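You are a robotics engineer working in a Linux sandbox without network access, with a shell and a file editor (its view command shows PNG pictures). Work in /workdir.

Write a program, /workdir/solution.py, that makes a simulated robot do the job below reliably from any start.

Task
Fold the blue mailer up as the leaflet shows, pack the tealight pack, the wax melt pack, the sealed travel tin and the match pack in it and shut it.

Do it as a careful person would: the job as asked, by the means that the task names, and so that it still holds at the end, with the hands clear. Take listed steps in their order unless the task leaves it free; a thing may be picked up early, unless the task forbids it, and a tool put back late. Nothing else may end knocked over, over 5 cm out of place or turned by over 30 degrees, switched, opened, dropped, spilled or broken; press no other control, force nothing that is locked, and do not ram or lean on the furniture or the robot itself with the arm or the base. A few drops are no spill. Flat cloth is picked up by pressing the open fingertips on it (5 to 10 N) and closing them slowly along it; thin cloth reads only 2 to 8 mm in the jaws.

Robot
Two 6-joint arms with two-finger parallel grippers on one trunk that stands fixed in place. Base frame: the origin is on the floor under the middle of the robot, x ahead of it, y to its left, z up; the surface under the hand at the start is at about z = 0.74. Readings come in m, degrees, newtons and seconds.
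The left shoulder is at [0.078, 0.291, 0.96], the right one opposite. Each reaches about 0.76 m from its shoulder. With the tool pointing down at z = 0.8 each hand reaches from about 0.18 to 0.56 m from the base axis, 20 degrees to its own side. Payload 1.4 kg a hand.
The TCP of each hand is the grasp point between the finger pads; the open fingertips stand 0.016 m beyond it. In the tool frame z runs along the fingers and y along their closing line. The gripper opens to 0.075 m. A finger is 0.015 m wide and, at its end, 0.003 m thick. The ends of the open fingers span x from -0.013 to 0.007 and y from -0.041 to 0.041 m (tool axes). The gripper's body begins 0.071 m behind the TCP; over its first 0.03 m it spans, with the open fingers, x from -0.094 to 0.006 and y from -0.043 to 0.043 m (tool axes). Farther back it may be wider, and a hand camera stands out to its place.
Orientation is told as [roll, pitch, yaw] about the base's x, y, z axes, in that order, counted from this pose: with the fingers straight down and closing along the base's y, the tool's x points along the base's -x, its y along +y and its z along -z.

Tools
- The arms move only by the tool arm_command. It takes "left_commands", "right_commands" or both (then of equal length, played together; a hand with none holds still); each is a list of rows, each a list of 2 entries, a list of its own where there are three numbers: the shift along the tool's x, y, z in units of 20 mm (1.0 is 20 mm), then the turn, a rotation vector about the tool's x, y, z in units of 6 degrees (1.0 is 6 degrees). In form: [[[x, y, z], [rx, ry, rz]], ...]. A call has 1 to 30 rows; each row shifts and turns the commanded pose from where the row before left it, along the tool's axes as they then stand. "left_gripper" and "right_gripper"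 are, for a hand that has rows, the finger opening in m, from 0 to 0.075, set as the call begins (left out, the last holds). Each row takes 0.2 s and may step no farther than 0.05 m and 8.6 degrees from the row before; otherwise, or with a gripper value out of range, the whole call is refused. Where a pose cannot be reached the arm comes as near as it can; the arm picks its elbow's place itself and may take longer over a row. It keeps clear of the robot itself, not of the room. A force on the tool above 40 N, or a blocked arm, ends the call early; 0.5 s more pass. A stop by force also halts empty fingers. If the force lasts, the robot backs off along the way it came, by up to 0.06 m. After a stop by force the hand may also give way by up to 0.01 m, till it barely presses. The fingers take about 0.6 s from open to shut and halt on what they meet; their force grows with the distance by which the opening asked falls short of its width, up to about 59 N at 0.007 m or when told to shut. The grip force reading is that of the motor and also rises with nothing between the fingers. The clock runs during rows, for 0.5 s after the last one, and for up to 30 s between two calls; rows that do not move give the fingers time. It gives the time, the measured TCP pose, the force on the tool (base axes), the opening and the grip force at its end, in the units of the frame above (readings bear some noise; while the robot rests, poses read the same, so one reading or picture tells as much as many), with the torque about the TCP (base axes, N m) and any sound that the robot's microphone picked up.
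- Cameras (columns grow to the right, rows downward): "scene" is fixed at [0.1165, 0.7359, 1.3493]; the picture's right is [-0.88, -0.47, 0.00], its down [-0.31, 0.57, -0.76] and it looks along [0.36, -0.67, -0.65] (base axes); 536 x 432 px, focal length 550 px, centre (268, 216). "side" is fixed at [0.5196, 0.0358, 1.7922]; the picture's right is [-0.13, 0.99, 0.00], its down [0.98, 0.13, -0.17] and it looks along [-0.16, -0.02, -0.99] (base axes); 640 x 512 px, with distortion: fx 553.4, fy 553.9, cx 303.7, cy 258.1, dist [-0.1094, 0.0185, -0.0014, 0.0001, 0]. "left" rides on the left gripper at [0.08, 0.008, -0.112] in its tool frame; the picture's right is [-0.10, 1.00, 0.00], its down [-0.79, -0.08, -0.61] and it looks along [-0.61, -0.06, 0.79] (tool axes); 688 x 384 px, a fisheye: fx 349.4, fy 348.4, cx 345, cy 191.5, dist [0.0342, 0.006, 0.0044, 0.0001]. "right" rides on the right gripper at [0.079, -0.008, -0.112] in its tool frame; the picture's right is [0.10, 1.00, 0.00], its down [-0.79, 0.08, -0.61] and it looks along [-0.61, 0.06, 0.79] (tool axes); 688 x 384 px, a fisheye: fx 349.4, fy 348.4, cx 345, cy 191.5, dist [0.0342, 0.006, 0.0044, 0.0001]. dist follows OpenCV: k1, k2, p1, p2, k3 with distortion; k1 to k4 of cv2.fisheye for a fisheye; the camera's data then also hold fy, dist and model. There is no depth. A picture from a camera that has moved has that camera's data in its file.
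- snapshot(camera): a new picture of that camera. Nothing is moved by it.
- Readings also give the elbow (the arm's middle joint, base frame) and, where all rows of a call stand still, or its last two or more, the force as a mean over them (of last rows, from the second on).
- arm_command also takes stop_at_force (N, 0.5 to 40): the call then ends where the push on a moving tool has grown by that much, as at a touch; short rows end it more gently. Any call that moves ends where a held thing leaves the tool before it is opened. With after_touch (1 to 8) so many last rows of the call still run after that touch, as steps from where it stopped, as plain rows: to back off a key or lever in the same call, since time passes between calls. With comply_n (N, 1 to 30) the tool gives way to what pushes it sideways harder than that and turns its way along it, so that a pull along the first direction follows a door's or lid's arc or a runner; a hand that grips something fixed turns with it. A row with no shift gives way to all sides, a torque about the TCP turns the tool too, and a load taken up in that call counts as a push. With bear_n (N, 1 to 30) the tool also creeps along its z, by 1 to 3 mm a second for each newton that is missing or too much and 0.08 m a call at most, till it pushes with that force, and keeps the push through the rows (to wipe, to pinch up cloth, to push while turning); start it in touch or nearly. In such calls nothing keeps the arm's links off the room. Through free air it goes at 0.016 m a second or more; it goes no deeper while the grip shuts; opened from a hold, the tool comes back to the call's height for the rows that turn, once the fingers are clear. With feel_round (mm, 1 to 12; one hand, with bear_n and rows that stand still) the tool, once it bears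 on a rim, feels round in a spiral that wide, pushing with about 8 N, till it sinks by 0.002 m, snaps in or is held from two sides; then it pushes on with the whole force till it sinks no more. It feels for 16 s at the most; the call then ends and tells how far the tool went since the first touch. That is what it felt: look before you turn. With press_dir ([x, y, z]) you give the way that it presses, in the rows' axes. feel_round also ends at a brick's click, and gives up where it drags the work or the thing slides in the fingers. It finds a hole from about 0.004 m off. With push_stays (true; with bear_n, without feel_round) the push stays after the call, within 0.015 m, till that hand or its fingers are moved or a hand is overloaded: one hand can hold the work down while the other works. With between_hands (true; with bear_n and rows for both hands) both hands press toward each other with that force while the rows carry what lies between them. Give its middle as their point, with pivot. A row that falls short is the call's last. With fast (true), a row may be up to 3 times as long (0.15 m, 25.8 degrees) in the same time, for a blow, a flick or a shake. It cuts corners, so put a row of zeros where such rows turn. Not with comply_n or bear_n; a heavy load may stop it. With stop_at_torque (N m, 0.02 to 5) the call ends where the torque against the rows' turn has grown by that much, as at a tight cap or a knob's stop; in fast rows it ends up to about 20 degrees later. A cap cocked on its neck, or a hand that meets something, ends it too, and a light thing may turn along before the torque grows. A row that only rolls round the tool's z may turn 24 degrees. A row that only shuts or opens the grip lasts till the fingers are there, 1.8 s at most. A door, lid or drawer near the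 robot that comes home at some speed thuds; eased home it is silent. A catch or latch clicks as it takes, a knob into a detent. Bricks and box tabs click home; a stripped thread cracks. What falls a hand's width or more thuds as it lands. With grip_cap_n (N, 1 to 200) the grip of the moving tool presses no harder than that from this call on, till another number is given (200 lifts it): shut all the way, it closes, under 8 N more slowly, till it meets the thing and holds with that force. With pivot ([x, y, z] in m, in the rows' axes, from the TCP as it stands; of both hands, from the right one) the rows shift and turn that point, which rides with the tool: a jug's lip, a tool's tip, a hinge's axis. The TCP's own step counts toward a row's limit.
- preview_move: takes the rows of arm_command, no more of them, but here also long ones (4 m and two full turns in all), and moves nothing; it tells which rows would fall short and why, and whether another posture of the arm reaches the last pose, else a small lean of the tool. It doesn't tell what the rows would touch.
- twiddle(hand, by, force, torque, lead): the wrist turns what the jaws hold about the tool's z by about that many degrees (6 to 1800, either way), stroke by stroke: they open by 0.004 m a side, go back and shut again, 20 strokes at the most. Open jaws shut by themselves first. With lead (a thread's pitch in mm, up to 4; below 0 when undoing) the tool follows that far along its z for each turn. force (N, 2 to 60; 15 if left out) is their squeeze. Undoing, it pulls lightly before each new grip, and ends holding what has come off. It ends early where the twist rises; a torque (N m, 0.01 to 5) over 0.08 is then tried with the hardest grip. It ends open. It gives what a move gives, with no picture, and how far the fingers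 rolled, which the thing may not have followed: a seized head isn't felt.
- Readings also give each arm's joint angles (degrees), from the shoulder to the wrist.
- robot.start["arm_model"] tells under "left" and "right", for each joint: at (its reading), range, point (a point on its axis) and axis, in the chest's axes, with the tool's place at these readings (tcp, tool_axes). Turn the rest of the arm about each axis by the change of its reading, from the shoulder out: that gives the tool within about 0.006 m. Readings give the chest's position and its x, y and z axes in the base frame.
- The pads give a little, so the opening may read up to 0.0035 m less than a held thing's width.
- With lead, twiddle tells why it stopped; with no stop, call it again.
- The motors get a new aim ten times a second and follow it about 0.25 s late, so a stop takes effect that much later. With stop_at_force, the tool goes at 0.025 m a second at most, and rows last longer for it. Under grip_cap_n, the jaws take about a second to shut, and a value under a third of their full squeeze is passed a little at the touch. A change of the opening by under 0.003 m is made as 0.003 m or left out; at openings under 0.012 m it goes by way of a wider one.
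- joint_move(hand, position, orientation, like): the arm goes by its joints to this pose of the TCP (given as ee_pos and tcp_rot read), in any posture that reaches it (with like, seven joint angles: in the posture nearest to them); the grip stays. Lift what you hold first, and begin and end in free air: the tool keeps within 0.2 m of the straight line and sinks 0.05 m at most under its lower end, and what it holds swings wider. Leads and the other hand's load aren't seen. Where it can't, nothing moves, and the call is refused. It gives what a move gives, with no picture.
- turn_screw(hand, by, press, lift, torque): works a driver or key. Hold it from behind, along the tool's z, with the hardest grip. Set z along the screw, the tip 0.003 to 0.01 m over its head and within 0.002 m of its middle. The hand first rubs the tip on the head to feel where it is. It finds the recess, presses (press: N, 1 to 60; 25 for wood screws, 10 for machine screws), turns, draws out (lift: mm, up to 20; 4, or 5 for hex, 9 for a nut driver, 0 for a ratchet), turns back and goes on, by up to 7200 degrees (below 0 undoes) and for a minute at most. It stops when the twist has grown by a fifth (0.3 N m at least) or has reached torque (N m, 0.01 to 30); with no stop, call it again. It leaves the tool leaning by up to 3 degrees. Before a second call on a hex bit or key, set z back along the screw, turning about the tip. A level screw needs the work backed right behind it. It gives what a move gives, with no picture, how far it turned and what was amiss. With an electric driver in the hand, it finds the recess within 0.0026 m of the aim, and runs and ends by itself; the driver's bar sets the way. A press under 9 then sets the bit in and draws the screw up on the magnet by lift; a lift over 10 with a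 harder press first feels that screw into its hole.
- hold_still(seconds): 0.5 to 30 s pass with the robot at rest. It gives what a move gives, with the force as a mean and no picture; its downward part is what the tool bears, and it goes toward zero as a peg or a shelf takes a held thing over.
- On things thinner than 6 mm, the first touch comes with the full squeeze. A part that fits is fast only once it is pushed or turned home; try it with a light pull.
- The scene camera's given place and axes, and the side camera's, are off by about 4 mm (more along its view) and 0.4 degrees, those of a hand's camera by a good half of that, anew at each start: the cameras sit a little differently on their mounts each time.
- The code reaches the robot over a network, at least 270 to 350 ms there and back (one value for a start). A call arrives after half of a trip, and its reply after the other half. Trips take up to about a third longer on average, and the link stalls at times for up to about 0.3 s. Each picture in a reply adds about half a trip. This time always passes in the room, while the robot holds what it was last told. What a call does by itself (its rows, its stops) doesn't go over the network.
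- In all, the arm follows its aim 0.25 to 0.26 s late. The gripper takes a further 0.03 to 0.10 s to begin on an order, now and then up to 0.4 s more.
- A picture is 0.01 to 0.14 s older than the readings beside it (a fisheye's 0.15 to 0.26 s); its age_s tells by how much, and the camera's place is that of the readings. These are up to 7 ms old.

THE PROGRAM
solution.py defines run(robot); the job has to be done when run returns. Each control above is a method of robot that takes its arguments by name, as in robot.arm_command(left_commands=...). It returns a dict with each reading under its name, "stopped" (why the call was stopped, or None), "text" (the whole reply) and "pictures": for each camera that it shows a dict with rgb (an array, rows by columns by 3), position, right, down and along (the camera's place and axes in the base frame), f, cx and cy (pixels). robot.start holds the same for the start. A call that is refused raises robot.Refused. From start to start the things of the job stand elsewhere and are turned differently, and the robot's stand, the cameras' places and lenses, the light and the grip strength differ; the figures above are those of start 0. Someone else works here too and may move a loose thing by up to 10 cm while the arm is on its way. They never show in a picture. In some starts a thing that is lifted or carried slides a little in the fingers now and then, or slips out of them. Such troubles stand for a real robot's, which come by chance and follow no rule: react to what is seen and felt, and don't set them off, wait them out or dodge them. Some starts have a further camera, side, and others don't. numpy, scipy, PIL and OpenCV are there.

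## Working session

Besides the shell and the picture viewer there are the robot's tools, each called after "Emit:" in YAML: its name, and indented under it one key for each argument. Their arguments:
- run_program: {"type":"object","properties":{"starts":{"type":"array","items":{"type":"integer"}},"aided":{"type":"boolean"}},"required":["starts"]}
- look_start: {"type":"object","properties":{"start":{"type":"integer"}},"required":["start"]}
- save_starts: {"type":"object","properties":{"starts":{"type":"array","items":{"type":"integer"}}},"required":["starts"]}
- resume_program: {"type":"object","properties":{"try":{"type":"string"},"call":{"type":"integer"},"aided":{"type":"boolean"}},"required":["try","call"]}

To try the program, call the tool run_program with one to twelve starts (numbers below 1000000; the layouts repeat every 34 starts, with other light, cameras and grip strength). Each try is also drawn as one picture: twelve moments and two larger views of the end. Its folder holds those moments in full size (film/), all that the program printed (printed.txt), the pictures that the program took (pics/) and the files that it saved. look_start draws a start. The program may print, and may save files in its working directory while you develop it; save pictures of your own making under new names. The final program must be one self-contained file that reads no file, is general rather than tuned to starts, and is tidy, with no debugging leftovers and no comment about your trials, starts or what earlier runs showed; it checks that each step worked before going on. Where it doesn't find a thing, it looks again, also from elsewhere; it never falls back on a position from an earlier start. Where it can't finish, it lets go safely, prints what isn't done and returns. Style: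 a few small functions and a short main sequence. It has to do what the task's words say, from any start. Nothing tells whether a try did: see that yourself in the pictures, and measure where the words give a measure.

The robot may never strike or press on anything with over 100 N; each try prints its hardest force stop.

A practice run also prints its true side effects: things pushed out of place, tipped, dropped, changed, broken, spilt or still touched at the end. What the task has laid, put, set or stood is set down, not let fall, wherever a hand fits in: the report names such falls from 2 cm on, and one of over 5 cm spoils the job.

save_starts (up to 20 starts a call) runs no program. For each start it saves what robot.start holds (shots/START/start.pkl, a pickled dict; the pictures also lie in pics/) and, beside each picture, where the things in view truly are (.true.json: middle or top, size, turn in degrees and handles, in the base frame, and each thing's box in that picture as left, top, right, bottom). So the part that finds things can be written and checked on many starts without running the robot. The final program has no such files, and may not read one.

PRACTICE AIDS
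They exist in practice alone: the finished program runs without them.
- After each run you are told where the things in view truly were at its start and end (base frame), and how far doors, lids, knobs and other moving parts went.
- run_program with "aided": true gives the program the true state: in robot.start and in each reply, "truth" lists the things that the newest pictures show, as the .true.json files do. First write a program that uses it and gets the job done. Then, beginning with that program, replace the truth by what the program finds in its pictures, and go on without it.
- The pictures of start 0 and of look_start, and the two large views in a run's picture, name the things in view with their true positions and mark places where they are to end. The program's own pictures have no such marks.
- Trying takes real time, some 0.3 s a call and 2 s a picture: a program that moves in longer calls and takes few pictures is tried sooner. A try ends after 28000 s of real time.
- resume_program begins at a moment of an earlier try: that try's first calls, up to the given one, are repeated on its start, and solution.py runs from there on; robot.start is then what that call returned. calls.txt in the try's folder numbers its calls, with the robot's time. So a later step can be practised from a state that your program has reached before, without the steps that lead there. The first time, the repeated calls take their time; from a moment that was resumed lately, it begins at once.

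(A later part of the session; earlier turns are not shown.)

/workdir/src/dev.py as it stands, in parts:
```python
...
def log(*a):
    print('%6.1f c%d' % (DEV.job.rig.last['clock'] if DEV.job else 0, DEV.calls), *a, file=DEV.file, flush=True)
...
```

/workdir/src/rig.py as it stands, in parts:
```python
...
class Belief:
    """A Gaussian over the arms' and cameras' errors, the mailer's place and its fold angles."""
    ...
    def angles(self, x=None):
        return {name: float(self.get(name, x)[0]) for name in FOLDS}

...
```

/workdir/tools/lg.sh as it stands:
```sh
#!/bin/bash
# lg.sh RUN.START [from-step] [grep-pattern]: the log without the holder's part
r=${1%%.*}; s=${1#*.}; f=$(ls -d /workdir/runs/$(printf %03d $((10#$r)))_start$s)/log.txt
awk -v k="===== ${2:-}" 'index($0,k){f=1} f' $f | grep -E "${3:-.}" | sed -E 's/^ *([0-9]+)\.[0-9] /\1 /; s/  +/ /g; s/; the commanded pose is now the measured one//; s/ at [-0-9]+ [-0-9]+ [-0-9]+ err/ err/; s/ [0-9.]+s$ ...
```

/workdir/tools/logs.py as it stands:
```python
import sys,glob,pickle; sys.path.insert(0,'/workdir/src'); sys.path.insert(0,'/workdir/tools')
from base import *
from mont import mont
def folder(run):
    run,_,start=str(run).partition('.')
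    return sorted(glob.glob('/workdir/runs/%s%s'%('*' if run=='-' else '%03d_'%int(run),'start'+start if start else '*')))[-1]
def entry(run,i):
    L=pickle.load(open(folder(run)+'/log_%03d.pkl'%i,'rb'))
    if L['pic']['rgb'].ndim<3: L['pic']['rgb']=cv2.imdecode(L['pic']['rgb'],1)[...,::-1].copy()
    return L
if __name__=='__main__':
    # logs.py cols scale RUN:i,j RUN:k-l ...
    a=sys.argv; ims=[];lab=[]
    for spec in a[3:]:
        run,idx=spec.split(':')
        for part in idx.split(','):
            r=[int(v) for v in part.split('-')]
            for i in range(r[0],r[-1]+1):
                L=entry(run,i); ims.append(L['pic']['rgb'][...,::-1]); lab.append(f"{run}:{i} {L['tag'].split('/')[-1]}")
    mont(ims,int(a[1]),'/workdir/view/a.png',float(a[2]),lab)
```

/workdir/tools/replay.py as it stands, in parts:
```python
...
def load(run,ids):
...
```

View /workdir/view/a.png

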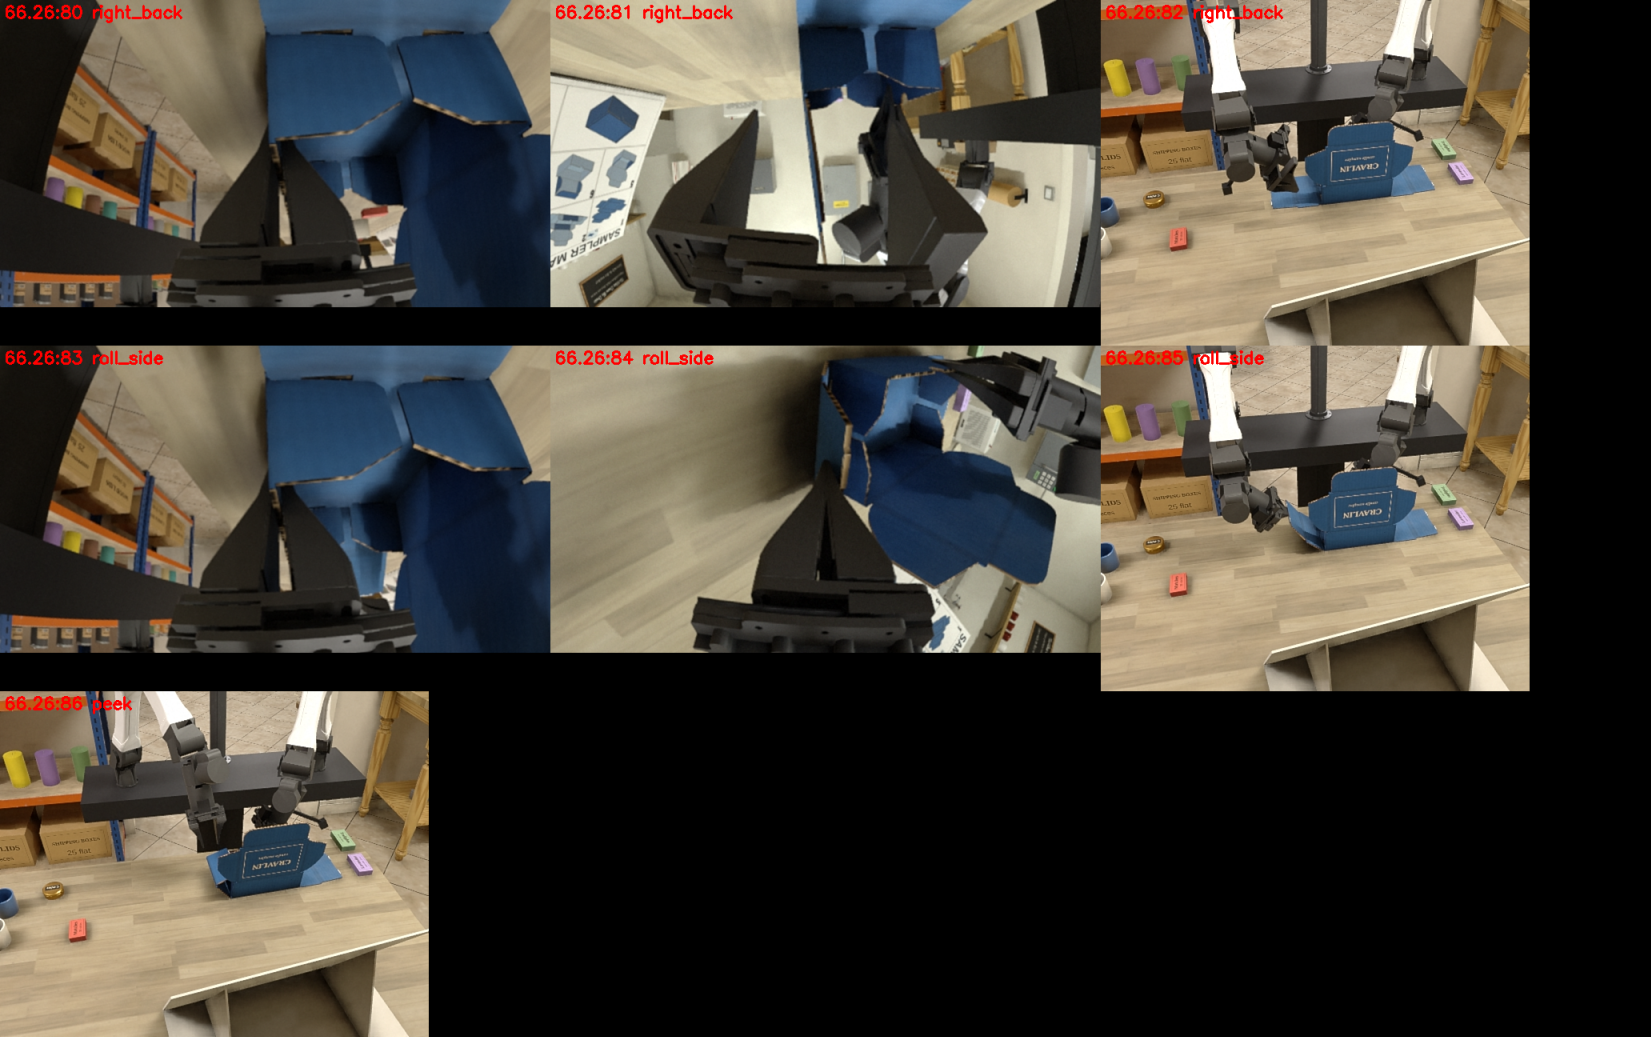

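```bash
cd /workdir; cat > tools/ang.py <<'E'
"""ang.py RUN[.START] tagregex names: believed(true) angles at the last picture of each look"""
import sys,re; sys.path.insert(0,'/workdir/tools')
from logs import *
from main import Belief
SH={'front wall': 'front', 'back wall': 'back', 'lid': 'lid', 'tuck flap': 'tuck'}
for s,n in (('L','left'),('R','right')):
    for k,v in {'front ear':'fear','back ear':'bear','outer wall':'outer','wall top':'top','inner wall':'inner','lid wing':'wing'}.items(): SH[n+' '+k]=v+s
run,_,st=sys.argv[1].partition('.')
for d in sorted(glob.glob('/workdir/runs/%03d_start%s'%(int(run),st or '*'))):
    o=''
    for l in open(d+'/log.txt'):
        m=re.search(r'#(\d+) LOOK (\S+)',l)
        if m and re.search(sys.argv[2],m[2]):
            n=int(m[1]); A={}
            for i in (n-2,n-1,n):
                for t in pickle.load(open(d+'/log_%03d.pkl'%i,'rb'))['truth'] or []:
                    if t['name'][12:] in SH and 'now' in t: A[SH[t['name'][12:]]]=t['now']
            try: B=Belief(); B.x=pickle.load(open(d+'/log_%03d.pkl'%(n+1),'rb'))['x']
            except FileNotFoundError: continue
            o+=' ['+m[2].split('/')[-1][:9]+''.join(' %.0f(%s)'%(B.angles()[k],'%.0f'%A[k] if k in A else '?') for k in sys.argv[3:])+']'
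    print(d.split('_')[-1],o)
E
python3 tools/ang.py 66 'push_back|fold_sides/right_back|roll_side|attempt/fold_sides' back lid | cut -c1-260;  W=150 tools/lg.sh 66.26 fold_sides | awk '/WITHDRAW/{n++} n<1' | grep -A8 -E 'LOOK roll_side' | sed -E 's/\| R [^|]*//'; W=150 tools/lg.sh 66.26 fold_sides | grep -B6 -m1 'LOOK right_back'
```

```text
start1  [push_back 92(92) -3(-2)] [fold_side 86(?) -1(?)] [right_bac 91(?) -2(?)] [roll_side 89(?) -2(?)] [fold_side 91(?) -1(?)] [roll_side 89(?) -1(?)] [fold_side 90(?) -1(?)] [fold_side 90(?) -1(?)]
start11  [push_back 86(86) 2(2)] [fold_side 86(?) 0(?)] [right_bac 88(?) 2(?)] [roll_side 89(?) -0(?)] [fold_side 89(?) 0(?)] [roll_side 89(?) 0(?)] [fold_side 90(?) 0(?)] [fold_side 90(?) 0(?)]
start12  [push_back 88(88) -2(-1)] [fold_side 86(?) -0(?)] [right_bac 88(?) -1(?)] [roll_side 89(?) -1(?)] [fold_side 89(?) -1(?)] [roll_side 89(?) -1(?)] [fold_side 89(?) -1(?)] [fold_side 89(?) -1(?)]
start13  [push_back 88(89) 0(1)] [fold_side 86(?) 3(?)] [right_bac 90(?) 4(?)] [roll_side 89(?) 4(?)] [fold_side 88(?) 4(?)] [roll_side 89(?) 3(?)] [fold_side 89(?) 4(?)] [fold_side 89(?) 4(?)]
start2  [push_back 88(88) 5(6)] [fold_side 86(?) 6(?)] [right_bac 88(?) 6(?)] [roll_side 89(?) 6(?)] [fold_side 88(?) 6(?)] [roll_side 89(?) 6(?)] [fold_side 90(?) 6(?)] [fold_side 90(?) 6(?)]
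start26  [push_back 97(98) -1(-1)] [fold_side 86(?) 0(?)] [right_bac 91(?) 2(?)] [roll_side 92(?) 2(?)] [fold_side 86(?) 1(?)] [right_bac 91(?) 1(?)] [roll_side 91(?) 1(?)] [fold_side 86(?) 2(?)] [right_bac 91(?) 1(?)] [roll_side 91(?) 1(?)] [fold_side 86(?) 2
start4  [push_back 90(90) -2(-1)] [fold_side 86(?) -0(?)] [right_bac 91(?) 1(?)] [roll_side 89(?) 1(?)] [fold_side 89(?) 1(?)] [roll_side 89(?) 1(?)] [fold_side 89(?) 1(?)] [fold_side 89(?) 1(?)]
start5  [push_back 87(87) 1(1)] [fold_side 86(?) 2(?)] [right_bac 88(?) 3(?)] [roll_side 89(?) 3(?)] [fold_side 89(?) 3(?)] [roll_side 89(?) 3(?)] [fold_side 89(?) 3(?)] [fold_side 89(?) 3(?)]
start6  [push_back 87(87) -1(1)] [fold_side 86(?) 1(?)] [right_bac 87(?) 1(?)] [roll_side 89(?) 1(?)] [fold_side 89(?) 1(?)] [roll_side 89(?) 1(?)] [fold_side 89(?) 1(?)] [fold_side 89(?) 1(?)]
start7  [push_back 87(86) 4(4)] [fold_side 86(?) 5(?)] [right_bac 87(?) 6(?)] [roll_side 89(?) 5(?)] [fold_side 88(?) 5(?)] [roll_side 89(?) 5(?)] [fold_side 89(?) 5(?)] [fold_side 89(?) 5(?)]
start8  [push_back 87(86) 1(2)] [fold_side 86(?) 2(?)] [right_bac 88(?) 4(?)] [roll_side 89(?) 2(?)] [fold_side 89(?) 2(?)] [roll_side 89(?) 2(?)] [fold_side 90(?) 3(?)] [fold_side 90(?) 3(?)]
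start9  [push_back 91(91) -2(-2)] [fold_side 86(?) 1(?)] [right_bac 92(?) 3(?)] [roll_side 89(?) 0(?)] [fold_side 90(?) 1(?)] [roll_side 89(?) 1(?)] [fold_side 90(?) 1(?)] [fold_side 91(?) 1(?)]
463 c256 #85 LOOK roll_side n413 ag0.97 err -5 -5 0 fearL=81(96) outerR=42(41) topR=8(8) innerR=7(7) fearR=80(97)
469 c257 roll_side | L -63 -55 29 e -17 5 4 F 4.0 1.8 -22.3 w2.3 
471 c258 roll_side | L -62 -55 29 e -17 5 4 F 3.4 1.7 -22.2 w2.3 
473 c259 latch_side | L -62 -55 29 e -17 5 4 F 3.4 1.7 -22.2 w2.3 
474 c260 latch_side | L -62 -55 29 e -17 5 4 F 3.4 1.7 -22.2 w2.3 
476 c261 latch_side | L -62 -54 29 e -17 5 4 F 3.4 1.6 -22.0 w2.3 
477 c262 latch_side | L -62 -54 29 e -17 5 4 F 3.4 1.6 -22.0 w2.3 
479 c263 latch_side | L -62 -54 29 e -17 5 4 F 3.4 1.6 -22.0 w2.3 
482 c264 latch_side | L -62 -54 29 e -16 5 4 F 3.4 1.6 -21.9 w2.3 
437 c238 carry | L -42 -47 28 e 2 0 3 F 0.3 0.1 -1.3 w2.3
439 c239 bear | L -44 -63 28 e 5 -2 3 F 0.3 0.9 -11.5 w2.3
439 c242 #79 LOOK fold_sides n413 ag0.98 err -5 -5 -1 front=94(90) fearL=81(96) fearR=81(97)
443 c243 right_back | L -48 -58 28 e 3 -0 3 F 0.5 1.0 -11.7 w2.3 | R 100 78 85 e 1 2 -0 F -0.3 0.0 -0.1 w74.9
447 c244 right_back | L -48 -58 29 e 3 -0 4 F 0.5 1.8 -13.3 w2.3 | R 98 19 84 e -0 -2 -1 F 0.2 -1.2 0.2 w74.9
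449 c245 right_back | L -48 -58 29 e 3 0 4 F 0.6 1.0 -11.8 w2.3 | R 159 47 89 e -2 -1 3 F -0.3 0.0 -0.3 w74.9
449 c248 #82 LOOK right_back n480 ag0.98 err -5 -5 -1 front=94(90) fearL=81(96)
```

```bash
cd /workdir; W=190 tools/lg.sh 66.11 | grep -B7 -A1 'WITHDRAW' | awk '/shut_lid|press_lid/{exit} {print}' | cut -c1-230 | head -40; W=120 tools/lg.sh 66.26 raise_back | grep -E 'felt|LOOK push' | head -14 | tr '\n' ';'; grep -h -E '!!' runs/066*/log.txt | grep -v -E 'heard: click|WITHDRAW|withdraw|leant' | sed -E 's/^ *[0-9.]+ c[0-9]+ !! //' | cut -c1-110 | sort | uniq -c | sort -rn | head -20
```

```text
224 c124 sweep | L -22 17 4 e -2 -5 0 F 1.5 -2.2 -23.0 w0.0 | R 66 -89 34 e -2 2 0 F -0.3 2.8 4.0 w0.0
224 c124 felt front 50>51.7 T4.8
225 c125 sweep | L -22 17 4 e -2 -5 0 F 1.6 -2.8 -22.9 w0.0 | R 66 -72 43 e -2 -2 -3 F -0.1 4.7 1.9 w0.0
225 c125 felt front 80>76.5 T5.1
227 c126 sweep | L -22 17 4 e -2 -5 -0 F 1.5 -2.9 -22.2 w0.0 | R 69 -43 46 e 1 3 0 F -0.1 4.5 -1.2 w0.0
227 c126 felt front 110>113.3 T4.6
227 c127 !! sweep stopped in row 4 (left hand): the arm was blocked (hand on something outside)
229 c127 !! WITHDRAW stopped in row 4 (left hand): the arm was blocked (hand on something o
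229 c128 #45 PEEK failed err -3 -35 -11 front=113(65) back=85(82) lid=1(2) bearL=-10(-9) bearR=-14(?)
--
294 c164 sweep | L -21 22 3 e -1 -0 -1 F 1.0 -3.5 -17.6 w0.0 | R 70 -24 31 e 2 -1 2 F 0.3 6.6 -12.1 w0.0
294 c164 felt front 147>144.3 T13.5
295 c165 sweep | L -21 22 3 e -1 -0 -1 F 1.0 -3.8 -17.6 w0.0 | R 70 -23 30 e 2 -1 1 F 0.4 7.1 -12.6 w0.0
295 c165 felt front 147>145.4 T14.2
296 c166 sweep | L -21 22 3 e -1 -0 -1 F 1.0 -3.9 -17.6 w0.0 | R 70 -23 30 e 2 -1 1 F 0.4 7.4 -13.0 w0.0
296 c166 felt front 147>146.0 T14.8
296 c167 !! raise_front right hand out of reach, approached as far as the arm can: row 4 (row 4: the arm would meet the other arm; short by 0.011 m and 2.0 degrees)
298 c167 !! WITHDRAW a hand could not get to its place
298 c168 #53 PEEK failed err -7 -1 0 front=146(144) back=70(68) lid=-3(2) fearL=-0(-24) bearL=-10(-9) fearR=-1(-24) bearR=-12(-9)
--
763 c423 pick | R 279 -246 7 e 2 -0 2 F -0.8 -0.4 -1.3 w62.1
767 c424 pick | R 278 -246 6 e 1 -1 1 F -0.3 -0.1 -0.6 w35.4
768 c425 put_aside | R 277 -248 44 e -1 -2 -2 F 0.5 0.6 1.8 w35.4
771 c426 fly | R 332 -57 47 e -1 -0 2 F 0.1 -0.8 0.3 w35.4
773 c427 set_down | R 332 -55 4 e -1 1 -2 F 0.2 -0.3 -1.6 w35.4
775 c428 ease_grip | R 333 -57 7 e 1 -0 1 F -0.1 -0.2 -0.2 w44.3
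775 c429 !! put_aside right hand out of reach, approached as far as the arm can: row 4 (row 4: joint 4 at its end (1 is at the shoulder); short by 0.007 m and 0.0 degrees)
777 c429 !! WITHDRAW a hand could not get to its place
777 c430 #125 PEEK failed err -7 0 0 front=91(?) back=90(?) outerL=89(?) topL=80(80) innerL=99(?) fearL=90(?) bearL=90(?) outerR=90(90) topR=80(80) innerR=99(99) fearR=90(90) bearR=90(90)
--
981 c568 bring_lid_down | L 0 -24 89 e 3 5 2 F -0.8 0.4 -3.5 w38.9
983 c569 bring_lid_down | L 0 -29 75 e 4 3 1 F -0.5 0.2 -3.0 w38.9
174 c97 felt back 94>92.8 T2.0;176 c98 felt back 115>114.0 T2.4;183 c101 felt back 60>59.1 T1.0;185 c102 felt back 78>73.2 T1.7;187 c103 felt back 96>87.7 T3.4;188 c104 felt back 111>106.3 T3.5;190 c105 felt back 129>121.2 T6.6;192 c106 felt back 144>126.3 T11.1;193 c107 felt back 146>128.0 T15.8;194 c108 felt back 146>130.0 T20.0;196 c109 felt back 146>132.4 T23.2;197 c110 felt back 146>133.8 T25.9;198 c111 felt back 146>142.5 T26.5;199 c112 felt back 146>142.7 T26.6;      1 steady/hover  right hand out of reach, approached as far as the arm can: row 9 (row 9: the arm would meet the 
      1 shut_lid/press_lid stopped in row 8 (left hand): the held thing left the tool; the commanded pose is now the m
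      1 shut_lid/press_lid stopped in row 7 (left hand): the held thing left the tool; the commanded pose is now the m
      1 shut_lid/press_lid stopped in row 12 (left hand): the held thing left the tool; the commanded pose is now the 
      1 shut_lid/press_lid stopped in row 11 (left hand): the held thing left the tool; the commanded pose is now the 
      1 shut_lid/bring_lid_down stopped in row 3 (left hand): the held thing left the tool; the commanded pose is now 
      1 raise_front/sweep stopped in row 4 (left hand): the arm was blocked (hand on something outside); the commanded
      1 pack_item/put_aside  right hand out of reach, approached as far as the arm can: row 4 (row 4: joint 4 at its e
      1 bring_lid_down/steady  right hand out of reach, approached as far as the arm can: row 1 (row 1: the arm would 
      1 attempt/raise_front  right hand out of reach, approached as far as the arm can: row 4 (row 4: the arm would me
```

```bash
cd /workdir; grep -h 'out of reach' runs/066*/log.txt | cut -c1-420 | sed -n '1,3p'; for d in runs/066*; do s=${d##*start}; echo "$s: $(tools/lg.sh 66.$s raise_back | awk '/LOOK push_back/{exit} {print}' | grep -E 'felt back 14' | awk '{printf "%s %s | ", $5,$6}') front: $(tools/lg.sh 66.$s raise_front | grep -E 'felt front 147' | head -6| awk '{printf "%s %s | ", $5,$6}' | sed 's/147>//g')"; done | sed 's/14[0-9]>//g'; W=170 tools/lg.sh 66.26 raise_back | grep -E 'sweep|LOOK|hover' | sed -n '1,22p' | cut -c1-150
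```

```text
1082.3 c629 !! bring_lid_down/steady  right hand out of reach, approached as far as the arm can: row 1 (row 1: the arm would meet the robot's body; short by 0.009 m and 0.0 degrees)
1089.3 c633 !! attempt/withdraw  left hand out of reach, approached as far as the arm can: row 8 (row 8: joint 4 at its end (1 is at the shoulder); short by 0.005 m and 0.0 degrees)
1095.7 c636 !! attempt/withdraw  right hand out of reach, approached as far as the arm can: row 9 (row 9: joint 4 at its end (1 is at the shoulder); short by 0.005 m and 0.0 degrees)
1: 133.6 T8.8 | 135.2 T12.2 | 136.5 T15.0 | 137.6 T17.3 | 139.4 T18.8 | 140.5 T19.8 | 141.6 T20.6 | 143.2 T20.9 | 144.7 T20.9 |  front: 136.6 T8.2 | 139.0 T10.2 | 140.5 T11.8 | 141.6 T13.2 | 142.8 T14.4 | 144.1 T15.1 | 
11: 136.3 T7.9 | 138.1 T11.0 | 140.4 T13.4 | 142.3 T14.9 | 143.3 T16.0 | 144.3 T16.6 | 144.9 T17.2 |  front: 137.4 T8.3 | 140.0 T9.9 | 141.4 T11.6 | 142.8 T12.7 | 144.3 T13.5 | 145.4 T14.2 | 
12: 134.4 T8.5 | 136.5 T12.0 | 138.7 T14.8 | 141.1 T16.7 | 142.7 T18.0 | 144.2 T18.9 | 145.5 T19.0 |  front: 138.4 T8.0 | 139.6 T10.0 | 141.4 T11.4 | 142.5 T12.6 | 143.6 T13.3 | 144.7 T13.9 | 
13: 134.0 T9.0 | 136.2 T12.8 | 139.7 T15.2 | 141.3 T16.9 | 142.8 T18.3 | 144.4 T19.1 | 145.0 T19.6 |  front: 137.7 T8.8 | 140.5 T10.7 | 142.7 T12.1 | 143.7 T13.0 | 145.1 T13.6 | 145.9 T13.8 | 
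2: 135.1 T9.7 | 139.2 T12.6 | 142.0 T13.9 | 143.4 T14.4 | 143.3 T14.9 | 144.7 T14.7 |  front: 138.9 T8.0 | 141.0 T9.5 | 142.5 T10.6 | 143.9 T11.3 | 144.4 T11.9 | 145.2 T12.3 | 
26: 126.3 T11.1 | 128.0 T15.8 | 130.0 T20.0 | 132.4 T23.2 | 133.8 T25.9 | 142.5 T26.5 | 142.7 T26.6 | 142.7 T26.6 | 142.9 T26.6 | 142.9 T26.6 | 143.2 T26.5 | 143.2 T26.5 | 143.2 T26.5 | 143.2 T26.5 |  front: 141.7 T7.5 | 143.0 T8.6 | 144.0 T9.4 | 145.0 T9.8 | 145.2 T10.3 | 145.9 T10.5 | 
4: 134.4 T7.2 | 136.3 T10.4 | 138.7 T12.3 | 139.0 T14.5 | 140.1 T16.2 | 141.9 T17.5 | 143.2 T18.1 | 143.8 T18.6 | 145.2 T18.6 |  front: 137.8 T8.0 | 139.8 T9.7 | 141.6 T10.7 | 143.4 T11.1 | 143.3 T11.6 | 144.2 T11.9 | 
5: 136.2 T6.5 | 137.5 T9.2 | 138.8 T11.6 | 140.3 T13.4 | 142.3 T14.5 | 143.1 T15.2 | 143.9 T15.6 | 144.5 T15.8 | 145.3 T15.8 |  front: 138.4 T8.4 | 141.0 T10.3 | 142.7 T11.5 | 143.8 T12.6 | 144.9 T13.4 | 145.7 T13.9 | 
6: 136.9 T9.0 | 139.2 T12.3 | 141.5 T14.6 | 143.0 T16.2 | 143.6 T17.6 | 144.5 T18.5 | 146.4 T18.8 |  front: 137.1 T8.7 | 139.4 T10.8 | 141.6 T12.3 | 142.3 T13.4 | 144.2 T14.2 | 144.8 T14.8 | 
7: 136.5 T8.4 | 137.5 T11.8 | 139.7 T14.5 | 142.8 T16.0 | 143.0 T17.4 | 144.6 T18.4 |  front: 137.5 T8.4 | 139.3 T10.2 | 141.2 T11.3 | 142.4 T12.5 | 143.8 T12.8 | 144.7 T13.0 | 
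8: 136.7 T7.6 | 138.1 T10.7 | 140.4 T12.5 | 141.4 T14.3 | 142.3 T15.6 | 143.9 T16.0 | 144.7 T16.3 |  front: 138.7 T7.6 | 140.3 T9.2 | 141.5 T10.3 | 142.3 T11.3 | 142.7 T12.0 | 143.9 T12.4 | 
9: 133.8 T8.5 | 135.0 T11.7 | 138.4 T14.0 | 138.6 T16.2 | 141.9 T17.1 | 142.2 T17.8 | 143.0 T18.4 | 144.8 T18.2 |  front: 139.6 T8.7 | 142.2 T10.4 | 143.0 T11.7 | 145.0 T12.4 | 145.4 T12.9 | 146.5 T13.2 | 
136 c78 hover | L 2 95 69 e 2 -5 -5 F -0.1 0.0 1.3 w0.0
136 c81 #34 LOOK hover n643 ag1.00 err -4 -5 0
155 c89 #37 LOOK crack_lid n560 ag1.00 err -4 -5 0 lid=7(6)
159 c90 hover | L 4 -23 38 e 4 1 4 F -0.2 1.2 -0.9 w0.0
159 c93 #40 LOOK hover n596 ag0.99 err -4 -5 0
174 c97 sweep | L -4 -24 4 e -4 -0 -0 F 1.2 2.0 -11.0 w0.0 | R 6 44 110 e 6 1 9 F -0.8 -1.7 -2.4 w0.0
176 c98 sweep | L -4 -25 4 e -4 -1 -0 F 1.0 2.0 -10.9 w0.0 | R 6 6 98 e 6 -3 9 F -0.6 -1.4 -2.5 w0.0
183 c101 sweep | L -4 -24 4 e -4 -0 -0 F 0.9 1.0 -11.1 w0.0 | R -0 88 43 e -0 1 -0 F -0.1 -0.9 0.4 w0.0
185 c102 sweep | L -5 -24 4 e -5 0 -0 F 1.0 1.1 -11.1 w0.0 | R 1 76 47 e 1 3 -3 F -0.2 -1.7 0.4 w0.0
187 c103 sweep | L -5 -24 4 e -5 -0 0 F 1.0 1.6 -12.0 w0.0 | R 1 64 47 e 1 7 -5 F 0.1 -3.4 -0.3 w0.0
188 c104 sweep | L -5 -24 4 e -5 0 -0 F 1.0 1.9 -12.6 w0.0 | R -0 50 44 e -0 5 -6 F -0.4 -3.5 -0.7 w0.0
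190 c105 sweep | L -4 -24 4 e -4 -0 -0 F 1.0 1.9 -11.8 w0.0 | R 0 39 41 e 0 8 -2 F 0.2 -5.8 -3.3 w0.0
192 c106 sweep | L -4 -24 4 e -4 -0 -0 F 0.9 2.1 -10.6 w0.0 | R 1 36 38 e 1 15 5 F 0.2 -8.0 -8.0 w0.0
193 c107 sweep | L -4 -24 4 e -4 -0 -0 F 0.9 3.5 -11.2 w0.0 | R 2 35 37 e 2 15 5 F 0.7 -11.0 -12.0 w0.0
194 c108 sweep | L -3 -25 4 e -3 -1 -0 F 0.9 5.3 -12.1 w0.0 | R 3 34 35 e 3 15 3 F 0.7 -13.5 -15.3 w0.0
196 c109 sweep | L -3 -25 3 e -3 -1 -1 F 0.9 6.3 -12.4 w0.0 | R 4 33 34 e 4 14 2 F 0.4 -15.3 -18.0 w0.0
197 c110 sweep | L -3 -25 4 e -3 -1 -0 F 0.9 7.1 -13.0 w0.0 | R 4 33 32 e 4 14 0 F 0.1 -16.9 -20.1 w0.0
198 c111 sweep | L -3 -23 4 e -3 1 -0 F 0.9 7.1 -12.8 w0.0 | R 5 30 27 e 5 11 -5 F -0.2 -17.0 -20.4 w0.0
199 c112 sweep | L -3 -23 4 e -3 1 -0 F 0.9 7.3 -12.8 w0.0 | R 5 30 27 e 5 10 -5 F -0.2 -17.0 -20.5 w0.0
200 c113 sweep | L -3 -23 4 e -3 1 -0 F 0.9 7.3 -12.8 w0.0 | R 5 30 27 e 5 10 -5 F -0.2 -17.0 -20.5 w0.0
201 c114 sweep | L -3 -23 4 e -3 1 -0 F 0.9 7.2 -12.8 w0.0 | R 5 30 27 e 5 10 -5 F -0.2 -17.0 -20.4 w0.0
202 c115 sweep | L -3 -23 4 e -3 1 -0 F 0.9 7.2 -12.8 w0.0 | R 5 30 27 e 5 10 -5 F -0.2 -17.0 -20.4 w0.0
```

```bash
cd /workdir; wc -l src/*.py
```

```text
   98 src/base.py
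   56 src/blank.py
  130 src/dev.py
  246 src/fold.py
  169 src/items.py
  159 src/lid.py
   36 src/main.py
   66 src/pack.py
  242 src/rig.py
  261 src/see.py
  142 src/sides.py
  151 src/turn.py
  144 src/walls.py
 1900 total
```

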